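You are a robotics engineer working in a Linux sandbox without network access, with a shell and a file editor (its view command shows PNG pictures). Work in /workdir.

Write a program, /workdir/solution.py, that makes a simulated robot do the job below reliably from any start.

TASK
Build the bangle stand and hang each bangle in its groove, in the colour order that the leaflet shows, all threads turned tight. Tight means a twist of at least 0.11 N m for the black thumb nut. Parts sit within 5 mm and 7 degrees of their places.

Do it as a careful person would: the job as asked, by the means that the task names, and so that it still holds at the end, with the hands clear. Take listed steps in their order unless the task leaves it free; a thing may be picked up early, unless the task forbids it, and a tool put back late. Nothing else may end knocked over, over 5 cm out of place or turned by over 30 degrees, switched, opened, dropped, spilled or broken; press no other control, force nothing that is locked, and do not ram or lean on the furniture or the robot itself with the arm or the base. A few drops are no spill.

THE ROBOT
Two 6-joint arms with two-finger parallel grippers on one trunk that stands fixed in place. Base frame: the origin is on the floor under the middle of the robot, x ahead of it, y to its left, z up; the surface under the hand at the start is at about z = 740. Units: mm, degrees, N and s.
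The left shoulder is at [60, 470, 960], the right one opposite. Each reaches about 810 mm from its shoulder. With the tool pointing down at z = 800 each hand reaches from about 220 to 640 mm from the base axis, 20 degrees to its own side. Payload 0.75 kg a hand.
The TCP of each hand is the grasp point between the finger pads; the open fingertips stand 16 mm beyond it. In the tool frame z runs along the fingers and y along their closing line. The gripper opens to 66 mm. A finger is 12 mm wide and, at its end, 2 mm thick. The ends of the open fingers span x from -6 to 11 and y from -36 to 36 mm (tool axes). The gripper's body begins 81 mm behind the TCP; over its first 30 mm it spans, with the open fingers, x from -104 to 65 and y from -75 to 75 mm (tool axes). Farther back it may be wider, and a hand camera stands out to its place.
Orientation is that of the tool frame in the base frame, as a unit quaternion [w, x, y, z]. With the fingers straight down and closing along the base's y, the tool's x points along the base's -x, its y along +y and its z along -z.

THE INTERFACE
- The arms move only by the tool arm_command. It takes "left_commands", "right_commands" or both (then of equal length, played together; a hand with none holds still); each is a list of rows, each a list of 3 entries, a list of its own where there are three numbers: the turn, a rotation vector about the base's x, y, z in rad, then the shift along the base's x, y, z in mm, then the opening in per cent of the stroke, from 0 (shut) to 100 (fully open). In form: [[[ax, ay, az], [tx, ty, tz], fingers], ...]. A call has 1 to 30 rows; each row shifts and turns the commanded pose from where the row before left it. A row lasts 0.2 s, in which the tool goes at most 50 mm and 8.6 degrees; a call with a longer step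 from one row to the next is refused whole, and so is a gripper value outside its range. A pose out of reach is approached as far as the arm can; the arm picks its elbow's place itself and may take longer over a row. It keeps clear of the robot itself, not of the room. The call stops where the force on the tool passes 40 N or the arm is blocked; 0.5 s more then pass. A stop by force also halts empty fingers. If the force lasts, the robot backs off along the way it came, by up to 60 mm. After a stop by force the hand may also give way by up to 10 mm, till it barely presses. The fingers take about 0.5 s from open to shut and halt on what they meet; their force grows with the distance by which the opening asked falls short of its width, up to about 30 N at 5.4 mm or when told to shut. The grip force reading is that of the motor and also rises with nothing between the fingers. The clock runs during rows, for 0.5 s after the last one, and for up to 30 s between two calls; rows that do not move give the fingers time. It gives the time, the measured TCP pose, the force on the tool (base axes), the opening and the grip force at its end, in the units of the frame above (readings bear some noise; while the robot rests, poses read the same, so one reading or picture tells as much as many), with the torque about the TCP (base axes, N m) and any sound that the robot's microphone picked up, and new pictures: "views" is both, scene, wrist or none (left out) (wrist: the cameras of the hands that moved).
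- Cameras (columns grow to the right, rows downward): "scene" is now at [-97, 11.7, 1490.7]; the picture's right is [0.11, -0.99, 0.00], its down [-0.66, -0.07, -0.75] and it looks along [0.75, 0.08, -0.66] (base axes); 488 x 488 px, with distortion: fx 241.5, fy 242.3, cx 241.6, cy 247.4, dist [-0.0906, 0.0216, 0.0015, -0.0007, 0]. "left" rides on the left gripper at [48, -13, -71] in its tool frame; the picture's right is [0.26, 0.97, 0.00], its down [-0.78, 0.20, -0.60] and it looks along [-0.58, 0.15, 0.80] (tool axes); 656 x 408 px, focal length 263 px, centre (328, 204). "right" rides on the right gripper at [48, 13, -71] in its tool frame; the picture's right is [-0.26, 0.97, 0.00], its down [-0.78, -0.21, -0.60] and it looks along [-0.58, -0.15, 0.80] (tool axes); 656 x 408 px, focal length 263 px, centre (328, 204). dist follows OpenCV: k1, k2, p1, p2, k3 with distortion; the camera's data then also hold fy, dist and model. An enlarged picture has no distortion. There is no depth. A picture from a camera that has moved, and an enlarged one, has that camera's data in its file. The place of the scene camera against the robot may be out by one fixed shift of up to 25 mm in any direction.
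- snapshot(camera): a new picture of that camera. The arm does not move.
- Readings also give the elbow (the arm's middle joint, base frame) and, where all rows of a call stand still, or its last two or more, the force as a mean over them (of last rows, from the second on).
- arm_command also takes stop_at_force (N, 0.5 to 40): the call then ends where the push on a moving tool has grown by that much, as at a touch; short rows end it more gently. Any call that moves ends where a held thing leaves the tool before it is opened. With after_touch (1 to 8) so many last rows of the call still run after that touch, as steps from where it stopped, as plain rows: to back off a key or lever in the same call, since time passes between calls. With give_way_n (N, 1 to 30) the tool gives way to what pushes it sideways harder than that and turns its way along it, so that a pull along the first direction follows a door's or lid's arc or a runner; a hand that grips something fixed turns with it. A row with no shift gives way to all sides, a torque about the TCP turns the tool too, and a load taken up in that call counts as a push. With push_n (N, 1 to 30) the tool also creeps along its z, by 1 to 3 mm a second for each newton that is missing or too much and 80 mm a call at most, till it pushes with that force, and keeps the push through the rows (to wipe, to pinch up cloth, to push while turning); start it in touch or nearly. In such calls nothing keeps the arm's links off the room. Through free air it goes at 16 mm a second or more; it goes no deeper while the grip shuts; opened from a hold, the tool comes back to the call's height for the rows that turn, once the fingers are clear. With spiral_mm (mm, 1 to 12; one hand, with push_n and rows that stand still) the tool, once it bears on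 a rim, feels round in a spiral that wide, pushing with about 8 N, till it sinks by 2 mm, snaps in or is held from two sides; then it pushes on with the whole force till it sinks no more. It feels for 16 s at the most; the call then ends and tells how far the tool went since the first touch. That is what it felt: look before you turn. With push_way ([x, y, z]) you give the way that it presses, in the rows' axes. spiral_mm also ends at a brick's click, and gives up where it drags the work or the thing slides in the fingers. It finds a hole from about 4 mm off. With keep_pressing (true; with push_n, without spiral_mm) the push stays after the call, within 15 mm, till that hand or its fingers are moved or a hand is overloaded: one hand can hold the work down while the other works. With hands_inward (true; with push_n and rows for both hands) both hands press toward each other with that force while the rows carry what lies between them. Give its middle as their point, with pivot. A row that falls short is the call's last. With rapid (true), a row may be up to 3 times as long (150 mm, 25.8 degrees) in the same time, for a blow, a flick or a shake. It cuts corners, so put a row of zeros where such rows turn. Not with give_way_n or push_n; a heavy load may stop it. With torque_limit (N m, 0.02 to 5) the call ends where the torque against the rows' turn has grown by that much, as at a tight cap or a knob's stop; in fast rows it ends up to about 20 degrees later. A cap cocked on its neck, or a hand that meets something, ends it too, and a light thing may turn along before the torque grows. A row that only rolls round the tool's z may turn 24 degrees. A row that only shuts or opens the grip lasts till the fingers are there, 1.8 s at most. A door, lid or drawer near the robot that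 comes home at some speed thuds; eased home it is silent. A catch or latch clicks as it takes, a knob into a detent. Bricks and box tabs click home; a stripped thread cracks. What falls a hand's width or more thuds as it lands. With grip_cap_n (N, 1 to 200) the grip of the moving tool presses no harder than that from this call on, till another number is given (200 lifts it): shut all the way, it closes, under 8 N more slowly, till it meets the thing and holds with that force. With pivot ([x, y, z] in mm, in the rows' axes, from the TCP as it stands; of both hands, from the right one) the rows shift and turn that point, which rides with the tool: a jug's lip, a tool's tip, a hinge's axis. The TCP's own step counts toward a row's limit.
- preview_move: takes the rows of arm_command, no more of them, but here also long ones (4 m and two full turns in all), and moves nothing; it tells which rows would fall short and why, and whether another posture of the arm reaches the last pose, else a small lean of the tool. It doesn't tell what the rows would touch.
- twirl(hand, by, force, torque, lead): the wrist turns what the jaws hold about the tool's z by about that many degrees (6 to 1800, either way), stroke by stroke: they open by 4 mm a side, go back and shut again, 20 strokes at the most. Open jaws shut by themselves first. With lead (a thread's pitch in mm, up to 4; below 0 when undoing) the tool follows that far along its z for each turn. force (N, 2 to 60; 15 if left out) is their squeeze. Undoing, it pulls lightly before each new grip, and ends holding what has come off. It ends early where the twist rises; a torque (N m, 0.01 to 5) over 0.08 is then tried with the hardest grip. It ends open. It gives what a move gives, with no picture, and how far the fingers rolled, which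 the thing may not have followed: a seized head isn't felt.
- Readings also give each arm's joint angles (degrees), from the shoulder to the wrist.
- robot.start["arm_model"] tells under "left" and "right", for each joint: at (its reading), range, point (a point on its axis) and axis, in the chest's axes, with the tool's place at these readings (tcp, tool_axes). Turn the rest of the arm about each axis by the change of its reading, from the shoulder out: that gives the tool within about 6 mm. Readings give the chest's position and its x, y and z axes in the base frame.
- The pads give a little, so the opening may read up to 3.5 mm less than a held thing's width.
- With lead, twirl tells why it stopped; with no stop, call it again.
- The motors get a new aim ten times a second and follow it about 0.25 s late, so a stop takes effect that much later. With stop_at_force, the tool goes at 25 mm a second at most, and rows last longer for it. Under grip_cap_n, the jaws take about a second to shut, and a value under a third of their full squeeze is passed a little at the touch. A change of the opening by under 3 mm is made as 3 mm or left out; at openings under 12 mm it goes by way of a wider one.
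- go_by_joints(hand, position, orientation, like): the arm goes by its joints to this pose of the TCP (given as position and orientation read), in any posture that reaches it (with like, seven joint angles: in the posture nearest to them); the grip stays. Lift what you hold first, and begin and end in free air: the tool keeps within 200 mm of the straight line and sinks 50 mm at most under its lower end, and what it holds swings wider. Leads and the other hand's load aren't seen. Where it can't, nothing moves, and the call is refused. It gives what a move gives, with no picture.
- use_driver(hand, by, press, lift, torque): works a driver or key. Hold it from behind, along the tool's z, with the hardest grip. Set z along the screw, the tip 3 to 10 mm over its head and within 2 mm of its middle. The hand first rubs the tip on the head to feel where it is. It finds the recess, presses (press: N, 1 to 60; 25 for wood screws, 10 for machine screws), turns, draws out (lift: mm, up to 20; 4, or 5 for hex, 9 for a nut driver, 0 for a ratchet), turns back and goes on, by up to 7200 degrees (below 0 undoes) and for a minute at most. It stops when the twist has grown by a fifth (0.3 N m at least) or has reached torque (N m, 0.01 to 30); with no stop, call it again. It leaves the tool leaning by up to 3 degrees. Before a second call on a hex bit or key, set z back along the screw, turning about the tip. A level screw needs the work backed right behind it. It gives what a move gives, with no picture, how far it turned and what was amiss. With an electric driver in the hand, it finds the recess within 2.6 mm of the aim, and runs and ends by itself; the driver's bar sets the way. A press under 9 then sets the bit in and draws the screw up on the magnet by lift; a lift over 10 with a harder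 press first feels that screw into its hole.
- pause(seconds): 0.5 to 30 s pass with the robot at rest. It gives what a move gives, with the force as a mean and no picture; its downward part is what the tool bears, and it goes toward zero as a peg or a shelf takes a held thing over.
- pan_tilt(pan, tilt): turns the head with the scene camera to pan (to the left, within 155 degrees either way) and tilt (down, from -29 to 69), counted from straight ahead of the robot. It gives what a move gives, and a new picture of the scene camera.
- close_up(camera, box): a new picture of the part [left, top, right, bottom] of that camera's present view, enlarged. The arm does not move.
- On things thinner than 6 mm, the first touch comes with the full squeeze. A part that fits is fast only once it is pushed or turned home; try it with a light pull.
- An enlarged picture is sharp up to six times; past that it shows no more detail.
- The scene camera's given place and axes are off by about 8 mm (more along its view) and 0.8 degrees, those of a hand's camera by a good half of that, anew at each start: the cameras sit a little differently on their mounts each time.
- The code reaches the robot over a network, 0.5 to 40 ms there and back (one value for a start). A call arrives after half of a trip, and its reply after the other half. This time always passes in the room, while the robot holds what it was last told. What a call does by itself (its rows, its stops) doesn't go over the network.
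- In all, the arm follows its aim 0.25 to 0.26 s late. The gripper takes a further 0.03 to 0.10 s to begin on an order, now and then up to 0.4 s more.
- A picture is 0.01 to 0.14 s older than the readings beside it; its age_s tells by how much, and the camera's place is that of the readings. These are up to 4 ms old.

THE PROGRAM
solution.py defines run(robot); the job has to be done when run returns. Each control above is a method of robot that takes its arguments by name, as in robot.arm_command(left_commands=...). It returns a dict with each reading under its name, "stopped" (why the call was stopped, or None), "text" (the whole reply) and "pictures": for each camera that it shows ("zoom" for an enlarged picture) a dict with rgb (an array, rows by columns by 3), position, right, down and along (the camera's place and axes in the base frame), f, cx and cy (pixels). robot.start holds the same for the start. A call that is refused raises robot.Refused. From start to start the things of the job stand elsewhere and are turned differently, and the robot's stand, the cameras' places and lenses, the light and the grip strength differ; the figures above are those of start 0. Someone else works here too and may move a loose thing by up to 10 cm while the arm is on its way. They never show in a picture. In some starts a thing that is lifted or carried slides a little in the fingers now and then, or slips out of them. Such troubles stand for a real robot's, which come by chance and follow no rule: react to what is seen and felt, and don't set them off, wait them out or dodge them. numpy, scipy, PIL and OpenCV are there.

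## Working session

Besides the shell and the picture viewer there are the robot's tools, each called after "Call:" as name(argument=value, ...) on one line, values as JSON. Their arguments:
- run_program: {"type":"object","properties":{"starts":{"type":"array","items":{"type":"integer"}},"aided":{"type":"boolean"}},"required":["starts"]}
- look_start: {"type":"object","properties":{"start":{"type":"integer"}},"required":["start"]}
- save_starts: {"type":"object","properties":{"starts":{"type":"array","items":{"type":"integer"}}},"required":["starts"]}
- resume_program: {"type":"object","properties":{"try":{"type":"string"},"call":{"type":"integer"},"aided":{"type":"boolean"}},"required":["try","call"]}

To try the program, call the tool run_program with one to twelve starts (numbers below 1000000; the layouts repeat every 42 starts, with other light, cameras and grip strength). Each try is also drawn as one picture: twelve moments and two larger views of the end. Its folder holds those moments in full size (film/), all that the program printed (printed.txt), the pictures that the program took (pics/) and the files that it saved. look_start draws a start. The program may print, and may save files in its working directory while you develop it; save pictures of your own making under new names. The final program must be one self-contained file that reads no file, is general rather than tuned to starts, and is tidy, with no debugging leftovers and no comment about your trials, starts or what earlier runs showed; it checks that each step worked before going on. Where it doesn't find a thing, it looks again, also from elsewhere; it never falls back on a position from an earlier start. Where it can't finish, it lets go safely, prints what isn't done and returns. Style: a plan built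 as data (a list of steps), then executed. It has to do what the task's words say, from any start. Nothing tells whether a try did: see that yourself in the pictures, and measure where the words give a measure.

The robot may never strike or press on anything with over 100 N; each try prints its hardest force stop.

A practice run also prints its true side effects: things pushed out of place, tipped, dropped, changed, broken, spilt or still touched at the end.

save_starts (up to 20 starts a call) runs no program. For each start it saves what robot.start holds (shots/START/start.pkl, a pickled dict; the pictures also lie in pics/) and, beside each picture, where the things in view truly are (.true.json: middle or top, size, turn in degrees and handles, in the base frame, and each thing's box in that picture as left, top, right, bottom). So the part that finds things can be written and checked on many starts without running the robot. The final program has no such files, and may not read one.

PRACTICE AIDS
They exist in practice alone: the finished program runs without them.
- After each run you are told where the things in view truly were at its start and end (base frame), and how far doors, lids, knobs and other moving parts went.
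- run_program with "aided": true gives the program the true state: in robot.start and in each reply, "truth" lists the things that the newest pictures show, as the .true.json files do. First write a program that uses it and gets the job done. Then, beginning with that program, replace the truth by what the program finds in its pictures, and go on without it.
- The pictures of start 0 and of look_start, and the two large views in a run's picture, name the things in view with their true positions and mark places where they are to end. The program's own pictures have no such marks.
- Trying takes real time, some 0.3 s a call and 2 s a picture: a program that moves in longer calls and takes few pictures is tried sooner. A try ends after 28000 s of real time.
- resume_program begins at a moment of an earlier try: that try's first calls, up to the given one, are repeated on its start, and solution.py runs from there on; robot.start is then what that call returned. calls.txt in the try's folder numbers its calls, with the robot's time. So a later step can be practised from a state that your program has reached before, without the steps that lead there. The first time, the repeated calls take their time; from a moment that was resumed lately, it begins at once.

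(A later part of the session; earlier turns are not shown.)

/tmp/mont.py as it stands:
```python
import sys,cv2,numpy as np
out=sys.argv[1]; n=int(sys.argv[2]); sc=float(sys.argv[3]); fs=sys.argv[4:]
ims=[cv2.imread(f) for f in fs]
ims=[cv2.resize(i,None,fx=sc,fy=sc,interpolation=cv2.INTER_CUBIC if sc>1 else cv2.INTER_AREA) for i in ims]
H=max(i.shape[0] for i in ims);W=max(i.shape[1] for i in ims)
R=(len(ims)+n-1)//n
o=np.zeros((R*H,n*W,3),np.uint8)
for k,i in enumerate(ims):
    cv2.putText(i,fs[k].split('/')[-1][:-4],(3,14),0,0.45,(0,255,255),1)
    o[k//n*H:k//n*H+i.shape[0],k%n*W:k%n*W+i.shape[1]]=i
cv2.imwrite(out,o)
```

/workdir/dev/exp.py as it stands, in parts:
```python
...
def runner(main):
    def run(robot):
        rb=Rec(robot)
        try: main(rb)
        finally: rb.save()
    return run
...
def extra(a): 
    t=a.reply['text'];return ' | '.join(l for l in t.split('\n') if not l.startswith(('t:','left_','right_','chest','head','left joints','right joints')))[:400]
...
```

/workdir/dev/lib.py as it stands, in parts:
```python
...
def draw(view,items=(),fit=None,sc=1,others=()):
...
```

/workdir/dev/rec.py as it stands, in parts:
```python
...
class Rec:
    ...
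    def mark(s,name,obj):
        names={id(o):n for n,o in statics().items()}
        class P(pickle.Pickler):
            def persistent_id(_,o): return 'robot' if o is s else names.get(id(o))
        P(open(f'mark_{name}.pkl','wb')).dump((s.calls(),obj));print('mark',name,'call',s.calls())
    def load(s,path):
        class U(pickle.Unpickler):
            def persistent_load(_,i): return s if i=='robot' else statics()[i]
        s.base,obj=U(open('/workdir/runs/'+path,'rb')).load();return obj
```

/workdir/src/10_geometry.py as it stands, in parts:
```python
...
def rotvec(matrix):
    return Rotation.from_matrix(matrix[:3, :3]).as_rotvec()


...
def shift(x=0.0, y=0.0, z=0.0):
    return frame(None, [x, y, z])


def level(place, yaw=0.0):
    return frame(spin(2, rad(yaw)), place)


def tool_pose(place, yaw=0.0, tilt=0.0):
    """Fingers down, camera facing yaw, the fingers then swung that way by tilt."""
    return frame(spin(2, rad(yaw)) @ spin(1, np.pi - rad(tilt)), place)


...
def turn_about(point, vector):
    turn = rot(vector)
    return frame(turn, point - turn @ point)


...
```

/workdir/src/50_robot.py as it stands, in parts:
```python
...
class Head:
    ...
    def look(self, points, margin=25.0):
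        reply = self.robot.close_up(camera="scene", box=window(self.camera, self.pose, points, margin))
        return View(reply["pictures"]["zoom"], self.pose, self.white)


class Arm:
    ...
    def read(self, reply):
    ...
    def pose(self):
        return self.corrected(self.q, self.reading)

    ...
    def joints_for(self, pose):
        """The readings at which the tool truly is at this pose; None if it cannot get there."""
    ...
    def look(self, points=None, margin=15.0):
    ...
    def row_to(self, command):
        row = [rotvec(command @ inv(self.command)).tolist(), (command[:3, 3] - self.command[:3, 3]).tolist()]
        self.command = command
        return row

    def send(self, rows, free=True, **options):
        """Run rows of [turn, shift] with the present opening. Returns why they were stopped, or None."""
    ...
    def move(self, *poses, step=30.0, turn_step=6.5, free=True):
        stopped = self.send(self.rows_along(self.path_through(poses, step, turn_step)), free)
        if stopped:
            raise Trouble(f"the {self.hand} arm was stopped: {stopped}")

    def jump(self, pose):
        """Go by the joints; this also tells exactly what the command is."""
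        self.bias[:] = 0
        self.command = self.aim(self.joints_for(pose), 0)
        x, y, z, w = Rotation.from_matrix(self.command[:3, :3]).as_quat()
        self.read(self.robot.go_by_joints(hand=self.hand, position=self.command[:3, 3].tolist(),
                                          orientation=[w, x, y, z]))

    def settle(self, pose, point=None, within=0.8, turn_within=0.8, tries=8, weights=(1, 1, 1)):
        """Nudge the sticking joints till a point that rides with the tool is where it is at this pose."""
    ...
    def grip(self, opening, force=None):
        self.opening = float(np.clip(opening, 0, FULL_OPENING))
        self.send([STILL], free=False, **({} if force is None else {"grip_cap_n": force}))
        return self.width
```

Call:
resume_program(try="022_start0", call=212)

```text
start 0: the program ran to its end; ended at 410 s after 41 calls; force stops 0; side effects: none; picture: runs/023_start0/film.png
truly, at the start (base frame, mm): bangle stand foot middle [459.0, 92.0, 752.0], turned -87.0 degrees; price sign middle [526.0, -270.0, 772.0], turned -80.0 degrees; short post middle [528.0, 290.0, 801.0], turned -102.0 degrees; long velvet roll middle [320.0, 355.0, 764.0], turned 91.0 degrees; red bangle middle [426.0, -224.0, 777.0], turned -80.0 degrees; orange bangle middle [321.0, -156.0, 777.0], turned -80.0 degrees; yellow bangle middle [349.0, -322.0, 777.0], turned -80.0 degrees; green bangle middle [433.0, -265.0, 777.0], turned -80.0 degrees; middling post middle [557.0, 423.0, 826.0], turned -102.0 degrees; long velvet roll middle [410.0, 384.0, 764.0], turned -102.0 degrees; teal bangle middle [335.0, -239.0, 777.0], turned -80.0 degrees; blue bangle middle [412.0, -141.0, 777.0], turned -80.0 degrees; purple bangle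 middle [440.0, -307.0, 777.0], turned -80.0 degrees; pink bangle middle [328.0, -198.0, 777.0], turned -80.0 degrees; tall post middle [543.0, 356.0, 851.0], turned -102.0 degrees; short velvet roll middle [482.0, 319.0, 764.0], turned -108.0 degrees
truly, at the end (base frame, mm): bangle stand foot middle [459.0, 92.0, 752.0], turned -87.0 degrees; price sign middle [526.0, -271.0, 772.0], turned -80.0 degrees; short post middle [394.0, 88.0, 797.0], turned -87.0 degrees; long velvet roll middle [323.0, 356.0, 764.0], turned 90.0 degrees; red bangle middle [426.0, -224.0, 777.0], turned -81.0 degrees; orange bangle middle [321.0, -156.0, 777.0], turned -80.0 degrees; green bangle middle [433.0, -265.0, 777.0], turned -80.0 degrees; middling post middle [560.0, 423.0, 826.0], turned -102.0 degrees; long velvet roll middle [394.0, 88.0, 820.0], turned -88.0 degrees; blue bangle middle [412.0, -141.0, 777.0], turned -80.0 degrees; purple bangle middle [440.0, -307.0, 777.0], turned -80.0 degrees; pink bangle middle [328.0, -198.0, 777.0], turned -80.0 degrees; tall post middle [546.0, 356.0, 851.0], turned -102.0 degrees; short velvet roll middle [485.0, 319.0, 764.0], turned -109.0 degrees; black bangle middle [419.0, -183.0, 777.0], turned -80.0 degrees; black thumb nut middle [426.0, -102.0, 751.0], turned 5.0 degrees
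46  0.22 -4.55] -49.9 [-1.7 -5.  -0.8] [0.11, -0.06, 0.05] 20.1 [ 0.36  1.11 -0.27 -0.18  0.1   0.54] 
7 27 [ 0.63  0.44 -4.33] -49.7 [-1.7 -5.1  0.9] [0.1, -0.02, 0.04] 20.4 [ 0.36  1.42 -0.73 -0.09  0.46  0.56] 
8 27 [ 0.07  0.97 -4.86] -49.6 [-1.3 -5.4 -1.2] [0.1, 0.02, 0.09] 20.4 [ 0.26  1.23 -0.39 -0.3   0.22  0.78] 
9 27 [-0.5   0.32 -5.27] -49.6 [-1.6 -4.8 -0.2] [0.14, -0.03, 0.07] 20.1 [ 0.36  1.73 -1.35 -0.3   0.68  0.7 ] 
10 27 [ 0.5   0.87 -5.13] -49.7 [-2.8 -5.7 -0.3] [0.12, -0.04, 0.04] 20.1 [ 0.26  0.84  0.39 -0.01 -0.37  0.82] 
11 27 [-0.57  0.66 -4.86] -49.7 [-2.4 -5.1 -0.8] [0.15, 0.01, 0.04] 20.1 [ 0.36  1.94 -1.57 -0.32  0.89  0.44] 
12 27 [-0.21  0.47 -4.86] -49.6 [-2.2 -5.9  0.3] [0.07, -0.01, 0.0] 20.4 [ 0.36  1.55 -0.73 -0.32  0.35  0.76] 
13 27 [ 0.16  1.09 -4.65] -49.5 [-1.8 -5.8  1.1] [0.11, 0.0, 0.06] 20.4 [ 0.26  1.66 -0.99 -0.13  0.51  0.68] 
14 27 [ 0.32  0.7  -4.26] -49.7 [-2.7 -4.1  0.1] [0.12, 0.0, 0.06] 20.1 [ 0.26  1.57 -0.75 -0.13  0.37  0.6 ] 
15 27 [-0.46  1.01 -5.37] -49.6 [-1.9 -5.2 -1. ] [0.17, -0.03, 0.05] 19.8 [ 0.26  1.67 -1.02 -0.24  0.42  0.62] 
mark near call 230
16 27 [ 1.01  0.23 -4.95] -49.6 [-1.9 -4.9  0. ] [0.08, -0.02, 0.06] 20.1 [ 0.36  0.98  0.52 -0.45 -0.42  1.14] 
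17 27 [-0.07  1.25 -5.55] -49.8 [-2.5 -5.2  0.7] [0.21, 0.03, 0.09] 20.4 [ 0.26  1.09  0.26 -0.25 -0.46  0.76] 
18 27 [-0.14  1.27 -4.56] -49.3 [-1.8 -5.7 -0.8] [0.11, -0.03, 0.04] 20.4 [ 0.26  1.79 -0.9  -0.26  0.3   0.98] 
19 27 [-0.74  0.45 -3.48] -49.7 [-1.9 -4.6  0.5] [0.11, -0.03, 0.03] 20.1 [ 0.26  2.2  -1.46 -0.17  0.56  0.5 ] 
20 27 [-0.28  1.17 -4.46] -49.5 [-2.9 -6.1  0.6] [0.13, 0.03, 0.04] 20.1 [ 0.26  1.91 -0.92 -0.27  0.32  0.82] 
21 27 [-0.62  1.01 -4.37] -49.8 [-3.5 -6.9  0.5] [0.05, 0.04, 0.1] 20.1 [ 0.26  1.71 -0.6  -0.28 -0.12  0.74] 
22 27 [-1.22  1.54 -4.47] -49.4 [-2.5 -5.9 -0.4] [0.07, 0.07, 0.03] 20.1 [ 0.26  2.01 -1.3  -0.38  0.28  0.94] 
23 27 [-0.52  3.25  0.27] -49.6 [-0.9 -1.5  0.4] [0.06, -0.01, 0.03] 0.0 [ 0.06  1.91 -0.1  -0.27 -0.41  0.84] stopped in row 27 (right hand): the held thing left the tool; the commanded pose is now the measured one
24 27 [-1.76  1.31  3.66] -49.2 [-2.3 -6.1 -0.3] [0.0, 0.02, 0.03] 0.0 [ 0.36  3.4  -2.4  -0.58  0.7   1.14] 
25 27 [-0.84  0.43  4.85] -49.1 [-2.3 -7.1 -0.1] [0.01, 0.02, 0.0] 0.0 [ 0.36  2.91 -1.3  -0.68 -0.    1.54] 
26 27 [-0.64  1.14  5.78] -49.1 [-2.5 -6.4 -0.1] [-0.01, 0.01, -0.01] 0.0 [ 0.36  2.81 -0.9  -0.68 -0.3   1.64] 
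425.5717930793762
mark tight call 253
```

```bash
cd /workdir/runs/023_start0; cat printed.txt; python /tmp/mont.py /tmp/m.png 2 1 p0.png p1.png p2.png p3.png p4.png p5.png
```

```text
0 27 [-0.03  1.06 -4.37] -49.8 [-2.5 -4.4 -0.8] [0.19, -0.04, 0.06] 20.1 [ 0.17  1.37 -1.12  0.05  0.76  0.22] 
1 27 [ 0.81  0.27 -3.84] -49.7 [-1.9 -5.2 -0.1] [0.15, 0.0, 0.04] 20.1 [ 0.37  0.88  0.02 -0.25  0.12  0.84] 
2 27 [ 0.83  0.14 -3.63] -50.0 [-2.1 -5.1 -0.3] [0.14, -0.04, 0.06] 20.4 [ 0.37  0.89  0.16 -0.06 -0.02  0.46] 
3 27 [ 1.29 -0.03 -5.15] -50.0 [-0.1 -3.  -0.2] [-0.05, 0.03, 0.01] 20.4 [ 0.36  0.3   1.1  -0.37 -0.57  0.78] 
4 27 [ 0.63  0.09 -4.16] -49.6 [-0.9 -5.6 -0.2] [0.16, -0.03, 0.04] 20.4 [ 0.36  1.5  -1.05 -0.27  0.69  0.7 ] 
5 27 [ 0.69  0.11 -4.66] -50.1 [-0.3 -1.3  0.1] [-0.07, 0.04, 0.08] 20.1 [ 0.26  1.11 -0.31  0.02  0.14  0.12] 
6 27 [ 0.46  0.22 -4.55] -49.9 [-1.7 -5.  -0.8] [0.11, -0.06, 0.05] 20.1 [ 0.36  1.11 -0.27 -0.18  0.1   0.54] 
7 27 [ 0.63  0.44 -4.33] -49.7 [-1.7 -5.1  0.9] [0.1, -0.02, 0.04] 20.4 [ 0.36  1.42 -0.73 -0.09  0.46  0.56] 
8 27 [ 0.07  0.97 -4.86] -49.6 [-1.3 -5.4 -1.2] [0.1, 0.02, 0.09] 20.4 [ 0.26  1.23 -0.39 -0.3   0.22  0.78] 
9 27 [-0.5   0.32 -5.27] -49.6 [-1.6 -4.8 -0.2] [0.14, -0.03, 0.07] 20.1 [ 0.36  1.73 -1.35 -0.3   0.68  0.7 ] 
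10 27 [ 0.5   0.87 -5.13] -49.7 [-2.8 -5.7 -0.3] [0.12, -0.04, 0.04] 20.1 [ 0.26  0.84  0.39 -0.01 -0.37  0.82] 
11 27 [-0.57  0.66 -4.86] -49.7 [-2.4 -5.1 -0.8] [0.15, 0.01, 0.04] 20.1 [ 0.36  1.94 -1.57 -0.32  0.89  0.44] 
12 27 [-0.21  0.47 -4.86] -49.6 [-2.2 -5.9  0.3] [0.07, -0.01, 0.0] 20.4 [ 0.36  1.55 -0.73 -0.32  0.35  0.76] 
13 27 [ 0.16  1.09 -4.65] -49.5 [-1.8 -5.8  1.1] [0.11, 0.0, 0.06] 20.4 [ 0.26  1.66 -0.99 -0.13  0.51  0.68] 
14 27 [ 0.32  0.7  -4.26] -49.7 [-2.7 -4.1  0.1] [0.12, 0.0, 0.06] 20.1 [ 0.26  1.57 -0.75 -0.13  0.37  0.6 ] 
15 27 [-0.46  1.01 -5.37] -49.6 [-1.9 -5.2 -1. ] [0.17, -0.03, 0.05] 19.8 [ 0.26  1.67 -1.02 -0.24  0.42  0.62] 
mark near call 230
16 27 [ 1.01  0.23 -4.95] -49.6 [-1.9 -4.9  0. ] [0.08, -0.02, 0.06] 20.1 [ 0.36  0.98  0.52 -0.45 -0.42  1.14] 
17 27 [-0.07  1.25 -5.55] -49.8 [-2.5 -5.2  0.7] [0.21, 0.03, 0.09] 20.4 [ 0.26  1.09  0.26 -0.25 -0.46  0.76] 
18 27 [-0.14  1.27 -4.56] -49.3 [-1.8 -5.7 -0.8] [0.11, -0.03, 0.04] 20.4 [ 0.26  1.79 -0.9  -0.26  0.3   0.98] 
19 27 [-0.74  0.45 -3.48] -49.7 [-1.9 -4.6  0.5] [0.11, -0.03, 0.03] 20.1 [ 0.26  2.2  -1.46 -0.17  0.56  0.5 ] 
20 27 [-0.28  1.17 -4.46] -49.5 [-2.9 -6.1  0.6] [0.13, 0.03, 0.04] 20.1 [ 0.26  1.91 -0.92 -0.27  0.32  0.82] 
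21 27 [-0.62  1.01 -4.37] -49.8 [-3.5 -6.9  0.5] [0.05, 0.04, 0.1] 20.1 [ 0.26  1.71 -0.6  -0.28 -0.12  0.74] 
22 27 [-1.22  1.54 -4.47] -49.4 [-2.5 -5.9 -0.4] [0.07, 0.07, 0.03] 20.1 [ 0.26  2.01 -1.3  -0.38  0.28  0.94] 
23 27 [-0.52  3.25  0.27] -49.6 [-0.9 -1.5  0.4] [0.06, -0.01, 0.03] 0.0 [ 0.06  1.91 -0.1  -0.27 -0.41  0.84] stopped in row 27 (right hand): the held thing left the tool; the commanded pose is now the measured one
24 27 [-1.76  1.31  3.66] -49.2 [-2.3 -6.1 -0.3] [0.0, 0.02, 0.03] 0.0 [ 0.36  3.4  -2.4  -0.58  0.7   1.14] 
25 27 [-0.84  0.43  4.85] -49.1 [-2.3 -7.1 -0.1] [0.01, 0.02, 0.0] 0.0 [ 0.36  2.91 -1.3  -0.68 -0.    1.54] 
26 27 [-0.64  1.14  5.78] -49.1 [-2.5 -6.4 -0.1] [-0.01, 0.01, -0.01] 0.0 [ 0.36  2.81 -0.9  -0.68 -0.3   1.64] 
425.5717930793762
mark tight call 253
```

```bash
cd /workdir/runs; for d in *; do echo $d $(stat -c %y $d/solution.py $d/film.png | cut -c12-19) $(tail -1 $d/calls.txt) $(ls $d/pics | grep -c png); done; ls -la --time-style=full-iso 023_start0 | head -20
```

```text
004_start0 19:10:05 00:00:00 9 2.5 s close_up 12
005_start6 19:13:07 00:00:00 6 4.3 s close_up 9
006_start1 19:14:18 00:00:00 6 1.8 s close_up 9
006_start10 19:14:15 00:00:00 6 1.0 s close_up 9
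006_start14 19:14:16 00:00:00 6 1.6 s close_up 9
006_start17 19:15:29 00:00:00 6 1.7 s close_up 9
006_start18 19:15:28 00:00:00 6 1.3 s close_up 9
006_start2 19:14:54 00:00:00 6 1.0 s close_up 9
006_start21 19:14:53 00:00:00 6 4.4 s close_up 9
006_start24 19:14:16 00:00:00 6 1.2 s close_up 9
006_start29 19:14:53 00:00:00 6 1.6 s close_up 9
006_start36 19:15:29 00:00:00 6 1.4 s close_up 9
006_start4 19:14:55 00:00:00 6 4.1 s close_up 9
006_start7 19:15:27 00:00:00 6 4.3 s close_up 9
007_start0 19:19:22 00:00:00 63 79.8 s close_up 23
008_start0 19:24:26 00:00:00 192 241.7 s arm_command 127
008_start9 19:24:30 00:00:00 192 229.3 s arm_command 127
009_start0 19:39:49 00:00:00 16 18.8 s snapshot 11
010_start0 19:42:21 00:00:00 169 157.7 s snapshot 43
011_start0 19:51:28 00:00:00 51 60.0 s arm_command 25
012_start0 19:53:45 00:00:00 104 212.4 s arm_command 3
013_start0 20:03:25 00:00:00 75 93.0 s arm_command 29
014_start0 20:07:20 00:00:00 88 93.0 s arm_command 5
015_start0 20:10:40 00:00:00 103 124.2 s arm_command 7
016_start0 20:15:46 00:00:00 87 118.3 s arm_command 2
017_start0 20:18:45 00:00:00 131 158.1 s arm_command 5
018_start0 20:21:34 00:00:00 148 178.3 s close_up 3
019_start0 20:23:57 00:00:00 175 223.5 s close_up 7
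020_start0 20:29:06 00:00:00 160 200.4 s close_up 6
021_start0 20:31:12 00:00:00 205 217.9 s close_up 13
022_start0 20:34:29 00:00:00 255 297.6 s close_up 13
023_start0 20:40:16 00:00:00 253 410.3 s arm_command 12
total 7464
drwxr-xr-x  4 agent agent    4096 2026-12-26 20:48:10.303758278 +0000 .
drwxr-xr-x 34 agent agent    4096 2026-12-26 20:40:16.931735648 +0000 ..
-rw-r--r--  1 agent agent    5680 1970-01-01 00:00:00.000000000 +0000 calls.txt
drwxr-xr-x  2 agent agent    4096 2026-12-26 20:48:10.295758278 +0000 film
-rw-r--r--  1 agent agent  854221 1970-01-01 00:00:00.000000000 +0000 film.png
-rw-r--r--  1 agent agent  111177 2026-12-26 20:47:44.555958159 +0000 log.pkl
-rw-r--r--  1 agent agent 2349984 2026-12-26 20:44:43.866584011 +0000 mark_near.pkl
-rw-r--r--  1 agent agent 2349975 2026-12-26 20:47:44.554081946 +0000 mark_tight.pkl
-rw-r--r--  1 agent agent  316630 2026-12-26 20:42:52.175743070 +0000 p0.png
-rw-r--r--  1 agent agent  315914 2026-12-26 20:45:05.039749421 +0000 p1.png
-rw-r--r--  1 agent agent  314301 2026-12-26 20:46:17.107752867 +0000 p2.png
-rw-r--r--  1 agent agent  318976 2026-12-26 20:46:50.399754458 +0000 p3.png
-rw-r--r--  1 agent agent  331676 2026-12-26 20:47:18.831755817 +0000 p4.png
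-rw-r--r--  1 agent agent  330708 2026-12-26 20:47:42.115756931 +0000 p5.png
drwxr-xr-x  2 agent agent    4096 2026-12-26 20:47:42.085912958 +0000 pics
-rw-r--r--  1 agent agent    3179 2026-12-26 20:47:44.554081946 +0000 printed.txt
-rw-r--r--  1 agent agent    1327 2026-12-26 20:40:16.935752554 +0000 solution.py
```

View /tmp/m.png

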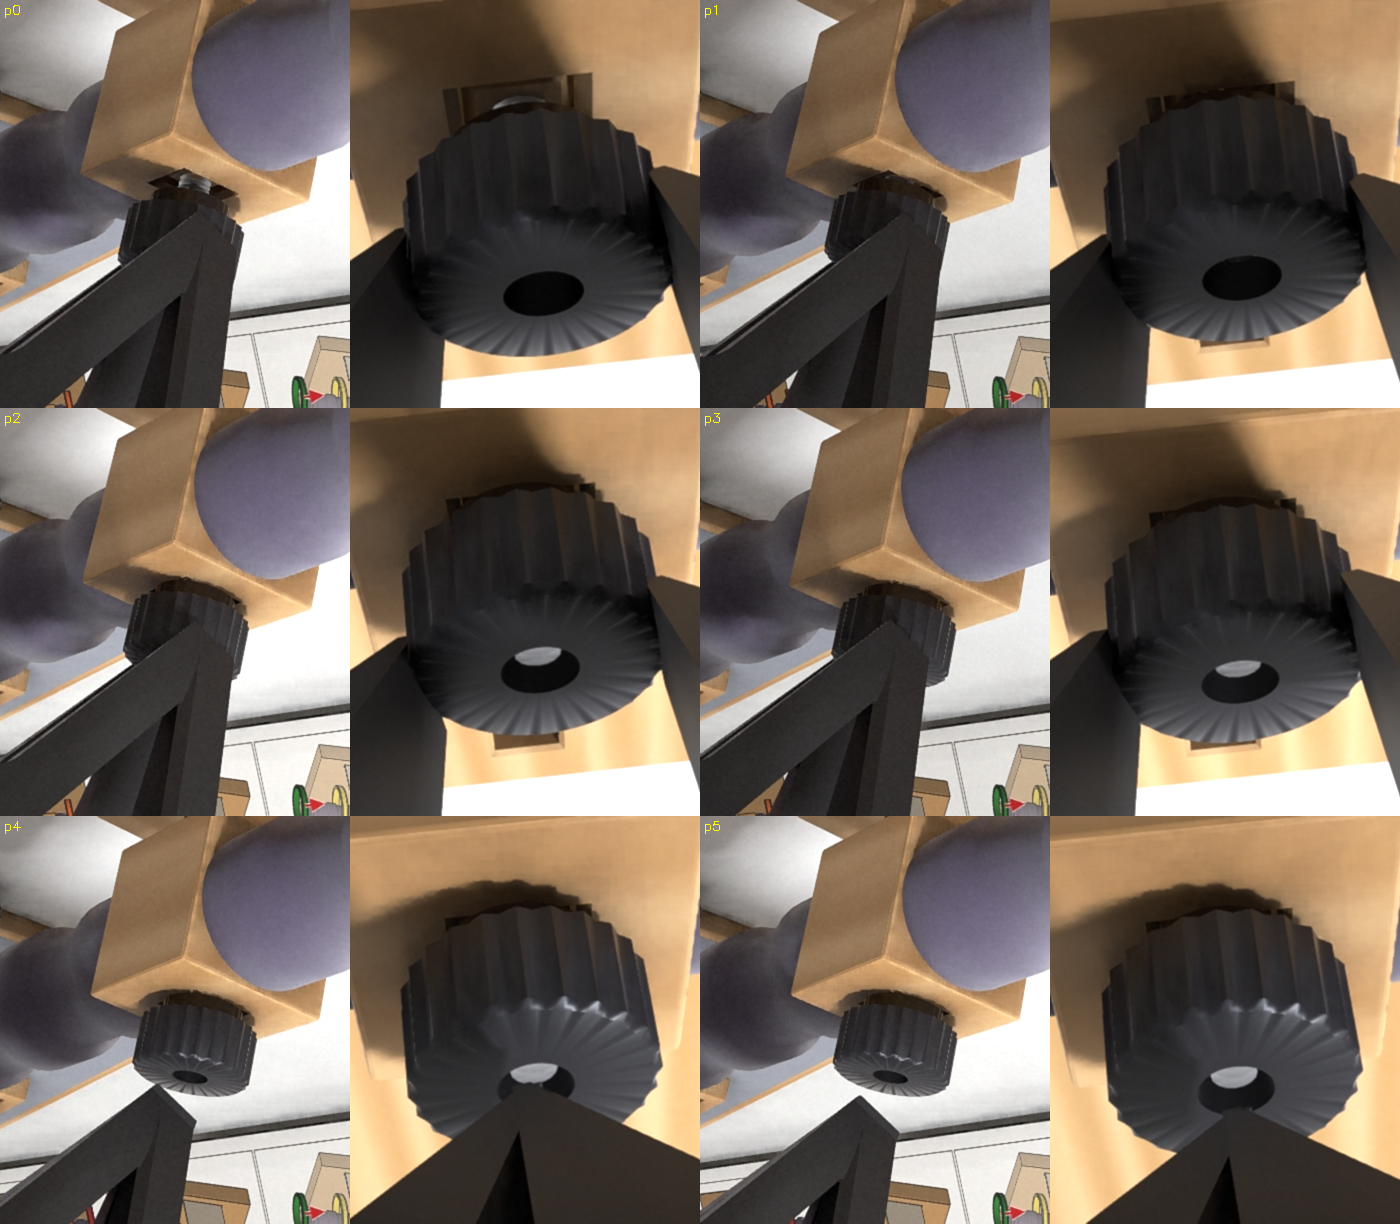

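```bash
cd /workdir/runs; for d in 007* 008* 009* 01* 02*; do a=$(stat -c %Y $d/solution.py); b=$(stat -c %Y $d/log.pkl); python - <<E
import pickle
L=pickle.load(open('$d/log.pkl','rb'))
print('$d',$b-$a,'s real; sim',round([r for n,k,r in L if 't' in r][-1]['t']-L[0][2]['t']),'calls',len(L),'pics',sum(len(r['pictures']) for n,k,r in L[1:]))
E
done
```

```text
007_start0 90 s real; sim 80 calls 64 pics 20
008_start0 367 s real; sim 242 calls 193 pics 124
008_start9 351 s real; sim 229 calls 193 pics 124
009_start0 28 s real; sim 19 calls 17 pics 8
010_start0 219 s real; sim 158 calls 170 pics 40
011_start0 80 s real; sim 60 calls 52 pics 22
012_start0 215 s real; sim 156 calls 55 pics 3
013_start0 126 s real; sim 93 calls 76 pics 26
014_start0 117 s real; sim 27 calls 33 pics 4
015_start0 80 s real; sim 58 calls 48 pics 6
016_start0 119 s real; sim 72 calls 50 pics 2
017_start0 131 s real; sim 34 calls 29 pics 5
018_start0 84 s real; sim 20 calls 18 pics 3
019_start0 137 s real; sim 45 calls 28 pics 6
020_start0 60 s real; sim 22 calls 13 pics 5
021_start0 104 s real; sim 40 calls 58 pics 12
022_start0 266 s real; sim 80 calls 51 pics 12
023_start0 448 s real; sim 186 calls 42 pics 12
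```

```bash
cd /workdir; cat > solution.py <<'E'
import sys,time,os; sys.path.insert(0,'/workdir/dev')
from exp import *
def main(rb):
    s=int(os.getcwd().split('start')[-1]);R=Arm(rb,'right');Lf=Arm(rb,'left');Lf.jump(PARK['left'])
    c=np.array([400,40,950.]);T0=tool_pose(c,57,28)@shift(-2.7,0,-12)
    def at(a,z=0): return shift(z=z)@turn_about(c,rad(a)*EZ)@T0
    def probe():
        o=[]
        for d in([600,0,0],[0,600,0],[0,0,900]):
            t=rb.preview_move(right_commands=[[[0,0,0],d,0]])['text'];o.append(t.split('short by')[-1][:28])
        return o
    def st(t): print(t,round(R.reply['t'],1),R.pose[:3,3]-at(-50)[:3,3],deg(R.lag()),probe(),extra(R))
    R.jump(at(-50));st('jump')
    def stroke(n=13,grip=True,tail=0,**o):
        angles=np.linspace(-50,50,n)
        def rows_for(qs):
            out=[]
            for a,b in zip(qs,qs[1:]):
                R.lean=np.clip((b-a)/rad(.12),-1,1);out.append(R.row_to(R.aim(b,R.lean)))
            return out
        back=rows_for([R.q]+[R.joints_for(at(a)) for a in angles[1:]]);q=R.joints_for(at(50))
        fwd=rows_for([q]+[R.joints_for(at(a)) for a in angles[-2::-1]]);g=30 if grip else 50
        rows=[STILL+[50]]+[r+[50] for r in back]+[STILL+[50],STILL+[g]]+[r+[g] for r in fwd]+[STILL+[g]]*tail
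        R.read(rb.arm_command(right_commands=rows,**o))
    if s==0:
        for i in range(5): stroke(14);st('grip')
        for i in range(4): stroke(14,False);st('nogrip')
    if s==1:
        for i in range(6): stroke(6,rapid=True);st('rapid')
        for i in range(4): stroke(13+1,True,1);st('tail')
    if s==2:
        for i in range(5): R.move(shift(z=80)@at(-50),at(-50),free=False);st('line')
        for i in range(4): R.grip(30);R.grip(60);st('grips')
        for i in range(4): R.send([[[0,0,0],[0,0,-.3]]]*10);R.command=shift(z=-3)@R.command;st('small')
        for i in range(3): rb.pause(seconds=3);R.send([STILL]);st('pause')
    if s==4:
        R.jump(tool_pose([350,-100,950],50));T0=R.pose;st('v')
        for by in(360,720):
            try: R.read(rb.twirl(hand='right',by=by,force=15,lead=1));print(R.reply['text']);st('twirl')
            except Exception as e: print(e)
run=runner(main)
E
```

```text
(no output)
```

Call:
run_program(starts=[0,1,2,4])

```text
start 0: the program ran to its end; ended at 66 s after 41 calls; force stops 0; side effects: none; picture: runs/024_start0/film.png
truly, at the start (base frame, mm): bangle stand foot middle [459.0, 92.0, 752.0], turned -87.0 degrees; price sign middle [526.0, -270.0, 772.0], turned -80.0 degrees; short post middle [528.0, 290.0, 801.0], turned -102.0 degrees; long velvet roll middle [320.0, 355.0, 764.0], turned 91.0 degrees; red bangle middle [426.0, -224.0, 777.0], turned -80.0 degrees; orange bangle middle [321.0, -156.0, 777.0], turned -80.0 degrees; yellow bangle middle [349.0, -322.0, 777.0], turned -80.0 degrees; green bangle middle [433.0, -265.0, 777.0], turned -80.0 degrees; middling post middle [557.0, 423.0, 826.0], turned -102.0 degrees; long velvet roll middle [410.0, 384.0, 764.0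], turned -102.0 degrees; teal bangle middle [335.0, -239.0, 777.0], turned -80.0 degrees; blue bangle middle [412.0, -141.0, 777.0], turned -80.0 degrees; purple bangle middle [440.0, -307.0, 777.0], turned -80.0 degrees; pink bangle middle [328.0, -198.0, 777.0], turned -80.0 degrees; tall post middle [543.0, 356.0, 851.0], turned -102.0 degrees; short velvet roll middle [482.0, 319.0, 764.0], turned -108.0 degrees
truly, at the end (base frame, mm): bangle stand foot middle [459.0, 92.0, 752.0], turned -87.0 degrees; price sign middle [526.0, -270.0, 772.0], turned -80.0 degrees; short post middle [528.0, 290.0, 801.0], turned -102.0 degrees; long velvet roll middle [320.0, 355.0, 764.0], turned 91.0 degrees; red bangle middle [426.0, -224.0, 777.0], turned -80.0 degrees; orange bangle middle [321.0, -156.0, 777.0], turned -80.0 degrees; yellow bangle middle [349.0, -322.0, 777.0], turned -80.0 degrees; green bangle middle [433.0, -265.0, 777.0], turned -80.0 degrees; middling post middle [557.0, 423.0, 826.0], turned -102.0 degrees; long velvet roll middle [410.0, 384.0, 764.0], turned -102.0 degrees; teal bangle middle [335.0, -239.0, 777.0], turned -80.0 degrees; blue bangle middle [412.0, -141.0, 777.0], turned -80.0 degrees; purple bangle middle [440.0, -307.0, 777.0], turned -80.0 degrees; pink bangle middle [328.0, -198.0, 777.0], turned -80.0 degrees; tall post middle [543.0, 356.0, 851.0], turned -102.0 degrees; short velvet roll middle [482.0, 319.0, 764.0], turned -108.0 degrees
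jump 3.4 [-1.57 -1.2   7.44] [ 0.03  1.04 -0.55 -0.35 -0.08  0.3 ] [' 550.0 mm and 0.0 degrees; n', ' 573.0 mm and 0.0 degrees; n', ' 839.0 mm and 0.0 degrees; n'] 
grip 11.0 [-1.07 -1.2   3.04] [ 0.1   1.46 -1.35  0.11  0.63  0.1 ] [' 550.0 mm and 0.0 degrees; n', ' 574.0 mm and 0.0 degrees; n', ' 840.0 mm and 0.0 degrees; n'] 
grip 18.3 [-1.47 -0.8   3.24] [ 0.1   1.27 -0.95  0.01  0.23  0.4 ] [' 550.0 mm and 0.0 degrees; n', ' 574.0 mm and 0.0 degrees; n', ' 840.0 mm and 0.0 degrees; n'] 
grip 25.5 [-1.37 -1.4   3.74] [ 0.3   1.66 -1.45 -0.2   0.63  0.3 ] [' 550.0 mm and 0.0 degrees; n', ' 574.0 mm and 0.0 degrees; n', ' 839.0 mm and 0.0 degrees; n'] 
grip 33.0 [-0.67 -0.8   3.04] [ 0.2   1.17 -0.85 -0.09  0.23  0.3 ] [' 550.0 mm and 0.0 degrees; n', ' 574.0 mm and 0.0 degrees; n', ' 840.0 mm and 0.0 degrees; n'] 
grip 40.3 [-1.87 -0.1   3.54] [ 0.    1.17 -0.65  0.11  0.13  0.2 ] [' 550.0 mm and 0.0 degrees; n', ' 575.0 mm and 0.0 degrees; n', ' 841.0 mm and 0.0 degrees; n'] 
nogrip 47.0 [-2.27 -0.4   3.34] [ 0.    1.27 -0.95  0.31  0.23 -0.1 ] [' 550.0 mm and 0.0 degrees; n', ' 575.0 mm and 0.0 degrees; n', ' 841.0 mm and 0.0 degrees; n'] 
nogrip 53.4 [-0.87  0.7   3.44] [ 0.2   0.77  0.05 -0.19 -0.27  0.6 ] [' 551.0 mm and 0.0 degrees; n', ' 575.0 mm and 0.0 degrees; n', ' 842.0 mm and 0.0 degrees; n'] 
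nogrip 59.9 [-1.37 -0.7   2.54] [ 0.1   1.56 -1.65  0.21  0.83  0.1 ] [' 550.0 mm and 0.0 degrees; n', ' 574.0 mm and 0.0 degrees; n', ' 841.0 mm and 0.0 degrees; n'] 
nogrip 66.3 [-1.57  0.5   3.84] [ 0.    0.97 -0.35  0.01 -0.07  0.3 ] [' 551.0 mm and 0.0 degrees; n', ' 575.0 mm and 0.0 degrees; n', ' 841.0 mm and 0.0 degrees; n']

start 1: the program ran to its end; ended at 58 s after 45 calls; force stops 0; side effects: none; picture: runs/024_start1/film.png
truly, at the start (base frame, mm): bangle stand foot middle [481.0, 93.0, 752.0], turned -81.0 degrees; price sign middle [545.0, -327.0, 772.0], turned -90.0 degrees; short post middle [540.0, 263.0, 801.0], turned -97.0 degrees; long velvet roll middle [348.0, 433.0, 764.0], turned -107.0 degrees; red bangle middle [453.0, -265.0, 777.0], turned -90.0 degrees; orange bangle middle [361.0, -181.0, 777.0], turned -90.0 degrees; yellow bangle middle [361.0, -349.0, 777.0], turned -90.0 degrees; green bangle middle [453.0, -307.0, 777.0], turned -90.0 degrees; middling post middle [557.0, 398.0, 826.0], turned -97.0 degrees; long velvet roll middle [410.0, 242.0, 764.0], turned 3.0 degrees; teal bangle middle [361.0, -265.0, 777.0], turned -90.0 degrees; blue bangle middle [453.0, -181.0, 777.0], turned -90.0 degrees; purple bangle middle [453.0, -349.0, 777.0], turned -90.0 degrees; pink bangle middle [361.0, -223.0, 777.0], turned -90.0 degrees; tall post middle [549.0, 331.0, 851.0], turned -97.0 degrees; short velvet roll middle [503.0, 372.0, 764.0], turned 83.0 degrees
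truly, at the end (base frame, mm): bangle stand foot middle [481.0, 93.0, 752.0], turned -81.0 degrees; price sign middle [545.0, -327.0, 772.0], turned -90.0 degrees; short post middle [540.0, 263.0, 801.0], turned -97.0 degrees; long velvet roll middle [348.0, 433.0, 764.0], turned -107.0 degrees; red bangle middle [453.0, -265.0, 777.0], turned -90.0 degrees; orange bangle middle [361.0, -181.0, 777.0], turned -90.0 degrees; yellow bangle middle [361.0, -349.0, 777.0], turned -90.0 degrees; green bangle middle [453.0, -307.0, 777.0], turned -90.0 degrees; middling post middle [557.0, 398.0, 826.0], turned -97.0 degrees; long velvet roll middle [410.0, 242.0, 764.0], turned 3.0 degrees; teal bangle middle [361.0, -265.0, 777.0], turned -90.0 degrees; blue bangle middle [453.0, -181.0, 777.0], turned -90.0 degrees; purple bangle middle [453.0, -349.0, 777.0], turned -90.0 degrees; pink bangle middle [361.0, -223.0, 777.0], turned -90.0 degrees; tall post middle [549.0, 331.0, 851.0], turned -97.0 degrees; short velvet roll middle [503.0, 372.0, 764.0], turned 83.0 degrees
jump 3.6 [-0.47 -2.6   6.84] [ 0.13  1.14 -0.85 -0.25  0.01  0.6 ] [' 549.0 mm and 0.0 degrees; n', ' 573.0 mm and 0.0 degrees; n', ' 838.0 mm and 0.0 degrees; n'] 
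rapid 7.3 [-1.17 -0.2   2.14] [ 0.3   1.47 -1.55 -0.3   1.04  0.6 ] [' 549.0 mm and 0.0 degrees; n', ' 574.0 mm and 0.0 degrees; n', ' 839.0 mm and 0.0 degrees; n'] 
rapid 11.3 [-2.47  0.1   2.54] [ 0.1   1.66 -1.75 -0.3   0.93  0.5 ] [' 548.0 mm and 0.0 degrees; n', ' 573.0 mm and 0.0 degrees; n', ' 838.0 mm and 0.0 degrees; n'] 
rapid 15.3 [-2.37  0.3   2.34] [ 0.1   1.66 -1.75 -0.3   1.04  0.4 ] [' 548.0 mm and 0.0 degrees; n', ' 573.0 mm and 0.0 degrees; n', ' 838.0 mm and 0.0 degrees; n'] 
rapid 19.4 [-2.17 -1.    2.74] [ 0.1   1.37 -1.25 -0.09  0.43  0.3 ] [' 547.0 mm and 0.0 degrees; n', ' 573.0 mm and 0.0 degrees; n', ' 837.0 mm and 0.0 degrees; n'] 
rapid 23.3 [-2.37 -0.6   3.24] [ 0.1   1.76 -1.85 -0.2   1.04  0.4 ] [' 547.0 mm and 0.0 degrees; n', ' 573.0 mm and 0.0 degrees; n', ' 836.0 mm and 0.0 degrees; n'] 
rapid 27.2 [-1.97 -0.9   2.94] [ 0.2   1.86 -2.15 -0.2   1.24  0.2 ] [' 547.0 mm and 0.0 degrees; n', ' 572.0 mm and 0.0 degrees; n', ' 836.0 mm and 0.0 degrees; n'] 
tail 35.0 [-0.77 -2.2   2.84] [ 0.3   1.76 -1.95 -0.09  0.93  0.2 ] [' 547.0 mm and 0.0 degrees; n', ' 573.0 mm and 0.0 degrees; n', ' 838.0 mm and 0.0 degrees; n'] 
tail 42.5 [-0.87 -1.6   4.24] [ 0.2   1.46 -1.05  0.01  0.23 -0.  ] [' 547.0 mm and 0.0 degrees; n', ' 572.0 mm and 0.0 degrees; n', ' 838.0 mm and 0.0 degrees; n'] 
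tail 50.4 [-0.87 -1.7   3.04] [ 0.1   1.76 -1.95  0.31  0.93 -0.4 ] [' 547.0 mm and 0.0 degrees; n', ' 573.0 mm and 0.0 degrees; n', ' 838.0 mm and 0.0 degrees; n'] 
tail 58.2 [-0.77 -2.6   3.94] [ 0.3   1.86 -1.85 -0.09  0.73  0.1 ] [' 547.0 mm and 0.0 degrees; n', ' 572.0 mm and 0.0 degrees; n', ' 837.0 mm and 0.0 degrees; n']

start 2: the program crashed; ended at 4 s after 5 calls; force stops 0; side effects: none; picture: runs/024_start2/film.png
truly, at the start (base frame, mm): bangle stand foot middle [474.0, -80.0, 752.0], turned 172.0 degrees; price sign middle [558.0, -438.0, 772.0], turned -89.0 degrees; short post middle [545.0, 147.0, 801.0], turned -90.0 degrees; long velvet roll middle [300.0, 168.0, 760.0], turned 86.0 degrees; red bangle middle [465.0, -378.0, 777.0], turned -89.0 degrees; orange bangle middle [371.0, -296.0, 777.0], turned -89.0 degrees; yellow bangle middle [375.0, -464.0, 777.0], turned -89.0 degrees; green bangle middle [466.0, -420.0, 777.0], turned -89.0 degrees; middling post middle [545.0, 283.0, 826.0], turned -90.0 degrees; long velvet roll middle [377.0, 205.0, 764.0], turned -87.0 degrees; teal bangle middle [373.0, -380.0, 777.0], turned -89.0 degrees; blue bangle middle [463.0, -294.0, 777.0], turned -89.0 degrees; purple bangle middle [467.0, -462.0, 777.0], turned -89.0 degrees; pink bangle middle [372.0, -338.0, 777.0], turned -89.0 degrees; tall post middle [545.0, 215.0, 851.0], turned -90.0 degrees; short velvet roll middle [464.0, 191.0, 764.0], turned 103.0 degrees
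truly, at the end (base frame, mm): bangle stand foot middle [474.0, -80.0, 752.0], turned 172.0 degrees; short post middle [545.0, 147.0, 801.0], turned -90.0 degrees; long velvet roll middle [300.0, 168.0, 760.0], turned 86.0 degrees; orange bangle middle [371.0, -296.0, 777.0], turned -89.0 degrees; yellow bangle middle [375.0, -464.0, 777.0], turned -89.0 degrees; middling post middle [545.0, 283.0, 826.0], turned -90.0 degrees; long velvet roll middle [377.0, 205.0, 764.0], turned -87.0 degrees; teal bangle middle [373.0, -380.0, 777.0], turned -89.0 degrees; blue bangle middle [463.0, -294.0, 777.0], turned -89.0 degrees; pink bangle middle [372.0, -338.0, 777.0], turned -89.0 degrees; tall post middle [545.0, 215.0, 851.0], turned -90.0 degrees; short velvet roll middle [464.0, 191.0, 764.0], turned 103.0 degrees; white bangle middle [374.0, -422.0, 777.0], turned -89.0 degrees; black bangle middle [464.0, -336.0, 777.0], turned -89.0 degrees; black thumb nut middle [379.0, -245.0, 747.0], turned -132.0 degrees; black thumb nut middle [550.0, -330.0, 755.0], turned 91.0 degrees
jump 4.0 [-1.57 -1.5   7.24] [ 0.03  1.04 -0.55 -0.25 -0.08  0.7 ] [' 550.0 mm and 0.0 degrees; n', ' 573.0 mm and 0.0 degrees; n', ' 839.0 mm and 0.0 degrees; n'] 
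Traceback (most recent call last):
  File "/workdir/dev/exp.py", line 7, in run
    try: main(rb)
         ~~~~^^^^
  File "solution.py", line 32, in main
    for i in range(5): R.move(shift(z=80)@at(-50),at(-50),free=False);st('line')
                       ~~~~~~^^^^^^^^^^^^^^^^^^^^^^^^^^^^^^^^^^^^^^^^
  File "/workdir/src/50_robot.py", line 219, in move
    stopped = self.send(self.rows_along(self.path_through(poses, step, turn_step)), free)
                                        ~~~~~~~~~~~~~~~~~^^^^^^^^^^^^^^^^^^^^^^^^
  File "/workdir/src/50_robot.py", line 202, in path_through
    raise Trouble(f"the {self.hand} arm cannot reach {pose[:3, 3].round()}")
lib.Trouble: the right arm cannot reach [ 397.   40. 1042.]

start 4: the program ran to its end; ended at 12 s after 17 calls; force stops 0; side effects: none; picture: runs/024_start4/film.png
truly, at the start (base frame, mm): bangle stand foot middle [499.0, 81.0, 752.0], turned 75.0 degrees; price sign middle [585.0, -282.0, 772.0], turned -88.0 degrees; short post middle [561.0, 287.0, 801.0], turned -106.0 degrees; long velvet roll middle [365.0, 388.0, 764.0], turned -110.0 degrees; red bangle middle [492.0, -223.0, 777.0], turned -88.0 degrees; orange bangle middle [397.0, -143.0, 777.0], turned -88.0 degrees; yellow bangle middle [403.0, -311.0, 777.0], turned -88.0 degrees; green bangle middle [493.0, -265.0, 777.0], turned -88.0 degrees; middling post middle [598.0, 419.0, 826.0], turned -106.0 degrees; long velvet roll middle [599.0, 475.0, 760.0], turned 164.0 degrees; teal bangle middle [400.0, -227.0, 777.0], turned -88.0 degrees; blue bangle middle [489.0, -139.0, 777.0], turned -88.0 degrees; purple bangle middle [495.0, -307.0, 777.0], turned -88.0 degrees; pink bangle middle [398.0, -185.0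, 777.0], turned -88.0 degrees; tall post middle [579.0, 353.0, 851.0], turned -106.0 degrees; short velvet roll middle [468.0, 322.0, 764.0], turned 92.0 degrees
truly, at the end (base frame, mm): bangle stand foot middle [499.0, 81.0, 752.0], turned 75.0 degrees; price sign middle [585.0, -282.0, 772.0], turned -88.0 degrees; short post middle [561.0, 287.0, 801.0], turned -106.0 degrees; long velvet roll middle [365.0, 388.0, 764.0], turned -110.0 degrees; red bangle middle [492.0, -223.0, 777.0], turned -88.0 degrees; orange bangle middle [397.0, -143.0, 777.0], turned -88.0 degrees; yellow bangle middle [403.0, -311.0, 777.0], turned -88.0 degrees; green bangle middle [493.0, -265.0, 777.0], turned -88.0 degrees; middling post middle [598.0, 419.0, 826.0], turned -106.0 degrees; long velvet roll middle [599.0, 475.0, 760.0], turned 164.0 degrees; teal bangle middle [400.0, -227.0, 777.0], turned -88.0 degrees; blue bangle middle [489.0, -139.0, 777.0], turned -88.0 degrees; purple bangle middle [495.0, -307.0, 777.0], turned -88.0 degrees; pink bangle middle [398.0, -185.0, 777.0], turned -88.0 degrees; tall post middle [579.0, 353.0, 851.0], turned -106.0 degrees; short velvet roll middle [468.0, 322.0, 764.0], turned 92.0 degrees
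and 0.0 degrees; n', ' 573.0 mm and 0.0 degrees; n', ' 838.0 mm and 0.0 degrees; n'] 
v 4.8 [ 86.88 -87.89   0.  ] [-0.29 -0.65  0.45  0.2   0.   -0.49] [' 450.0 mm and 0.0 degrees; n', ' 474.0 mm and 0.0 degrees; n', ' 714.0 mm and 0.0 degrees; n'] 
t: 9.8
left_position: [290.6, 439.2, 1058.9]
left_orientation: [-0.004, 0.0, 1.0, -0.001]
left_contact_force: [1.7, -0.1, 0.8]
left_mean force: [1.66, -0.82, 0.82]
left_moment: [0.01, 0.03, 0.02]
left_width: 65.9
left_gripper_force: 0.0
left_joint angles: [7.6, -23.7, 0.0, 113.6, 0.1, 90.5, 7.5]
left_elbow: [-6.1, 478.9, 1259.3]
right_position: [347.2, -100.3, 947.8]
right_orientation: [-0.004, -0.424, 0.906, -0.004]
right_contact_force: [1.3, 2.3, -0.8]
right_mean force: [0.61, 1.29, -0.51]
right_moment: [0.0, -0.03, -0.03]
right_width: 0.0
right_gripper_force: 18.9
right_joint angles: [52.2, 24.1, 0.0, 77.7, -0.1, 78.8, 1.9]
right_elbow: [169.3, -330.0, 1209.1]
chest position: [0.0, -0.0, 960.0]
chest axes: [[1.0, 0.0, 0.0], [0.0, 1.0, 0.0], [0.0, 0.0, 1.0]]
head pan, tilt: [9.0, 39.8]
fingers rolled: 0.0
strokes: 0
stopped: the jaws are shut, and hold nothing
twirl 9.8 [ 84.88 -91.09   1.  ] [-0.29 -0.15 -0.05  0.1  -0.4   0.01] [' 450.0 mm and 0.0 degrees; n', ' 474.0 mm and 0.0 degrees; n', ' 714.0 mm and 0.0 degrees; n'] fingers rolled: 0.0 | strokes: 0 | stopped: the jaws are shut, and hold nothing
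t: 11.8
left_position: [290.5, 439.2, 1058.8]
left_orientation: [-0.004, 0.0, 1.0, -0.001]
left_contact_force: [1.7, -1.2, 0.3]
left_mean force: [1.48, -0.49, 0.92]
left_moment: [0.02, -0.01, 0.04]
left_width: 65.9
left_gripper_force: 0.1
left_joint angles: [7.5, -23.7, 0.0, 113.7, 0.1, 90.5, 7.5]
left_elbow: [-6.1, 478.9, 1259.3]
right_position: [347.3, -100.3, 948.0]
right_orientation: [-0.004, -0.424, 0.906, -0.004]
right_contact_force: [0.3, 0.5, -0.2]
right_mean force: [0.6, 0.92, -0.23]
right_moment: [-0.05, 0.01, -0.03]
right_width: 0.0
right_gripper_force: 19.1
right_joint angles: [52.2, 24.1, 0.0, 77.7, -0.1, 78.8, 1.9]
right_elbow: [168.1, -330.1, 1209.0]
chest position: [0.0, -0.0, 960.0]
chest axes: [[1.0, 0.0, 0.0], [0.0, 1.0, 0.0], [0.0, 0.0, 1.0]]
head pan, tilt: [9.0, 39.8]
fingers rolled: 0.0
strokes: 0
stopped: the jaws are shut, and hold nothing
twirl 11.8 [ 84.98 -91.09   1.2 ] [-0.29 -0.15 -0.05  0.1  -0.4   0.01] [' 450.0 mm and 0.0 degrees; n', ' 474.0 mm and 0.0 degrees; n', ' 714.0 mm and 0.0 degrees; n'] fingers rolled: 0.0 | strokes: 0 | stopped: the jaws are shut, and hold nothing
```

```bash
cd /workdir; cat > solution.py <<'E'
import sys,time; sys.path.insert(0,'/workdir/dev')
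from exp import *
def main(rb):
    b,O,held,goal=rb.load('023_start0/mark_tight.pkl');L,R=b.left,b.right;sh=NUT
    def st(t): P=inv(goal)@R.pose@held;print(t,P[:3,3],deg(rotvec(P))[2].round(1),R.force,R.reply['right_moment'],R.width,R.reply['right_gripper_force'],deg(R.lag())[[3,5]],extra(R))
    k=[0]
    def pic():
        v=L.look(put(goal,[[0,0,-12]]),22);v.image*=1.5;w=R.look(put(goal,[[0,0,-12]]),18);w.image*=1.5
        cv2.imwrite('p%d.png'%k[0],np.hstack([draw(v)[:,150:500],draw(w)[:,150:500]]));k[0]+=1
    def at(a,z=-10.5): return goal@level([0,0,z],a)@inv(held)
    R.jump(at(45,30));R.move(at(45));R.settle(at(45),within=1.2,tries=3);st('at');rb.mark('a',(b,O,held,goal))
    for force in(10,10,20,200):
        R.grip(0,force);st('shut %d'%force);pic()
        for a in(35,25,5,-15,-45):
            R.move(at(a),free=False);st('  ')
        pic()
        R.grip(34);R.move(at(15),at(45));R.settle(at(45),within=1.5,tries=1)
    R.move(at(45,30))
run=runner(main)
E
```

```text
(no output)
```

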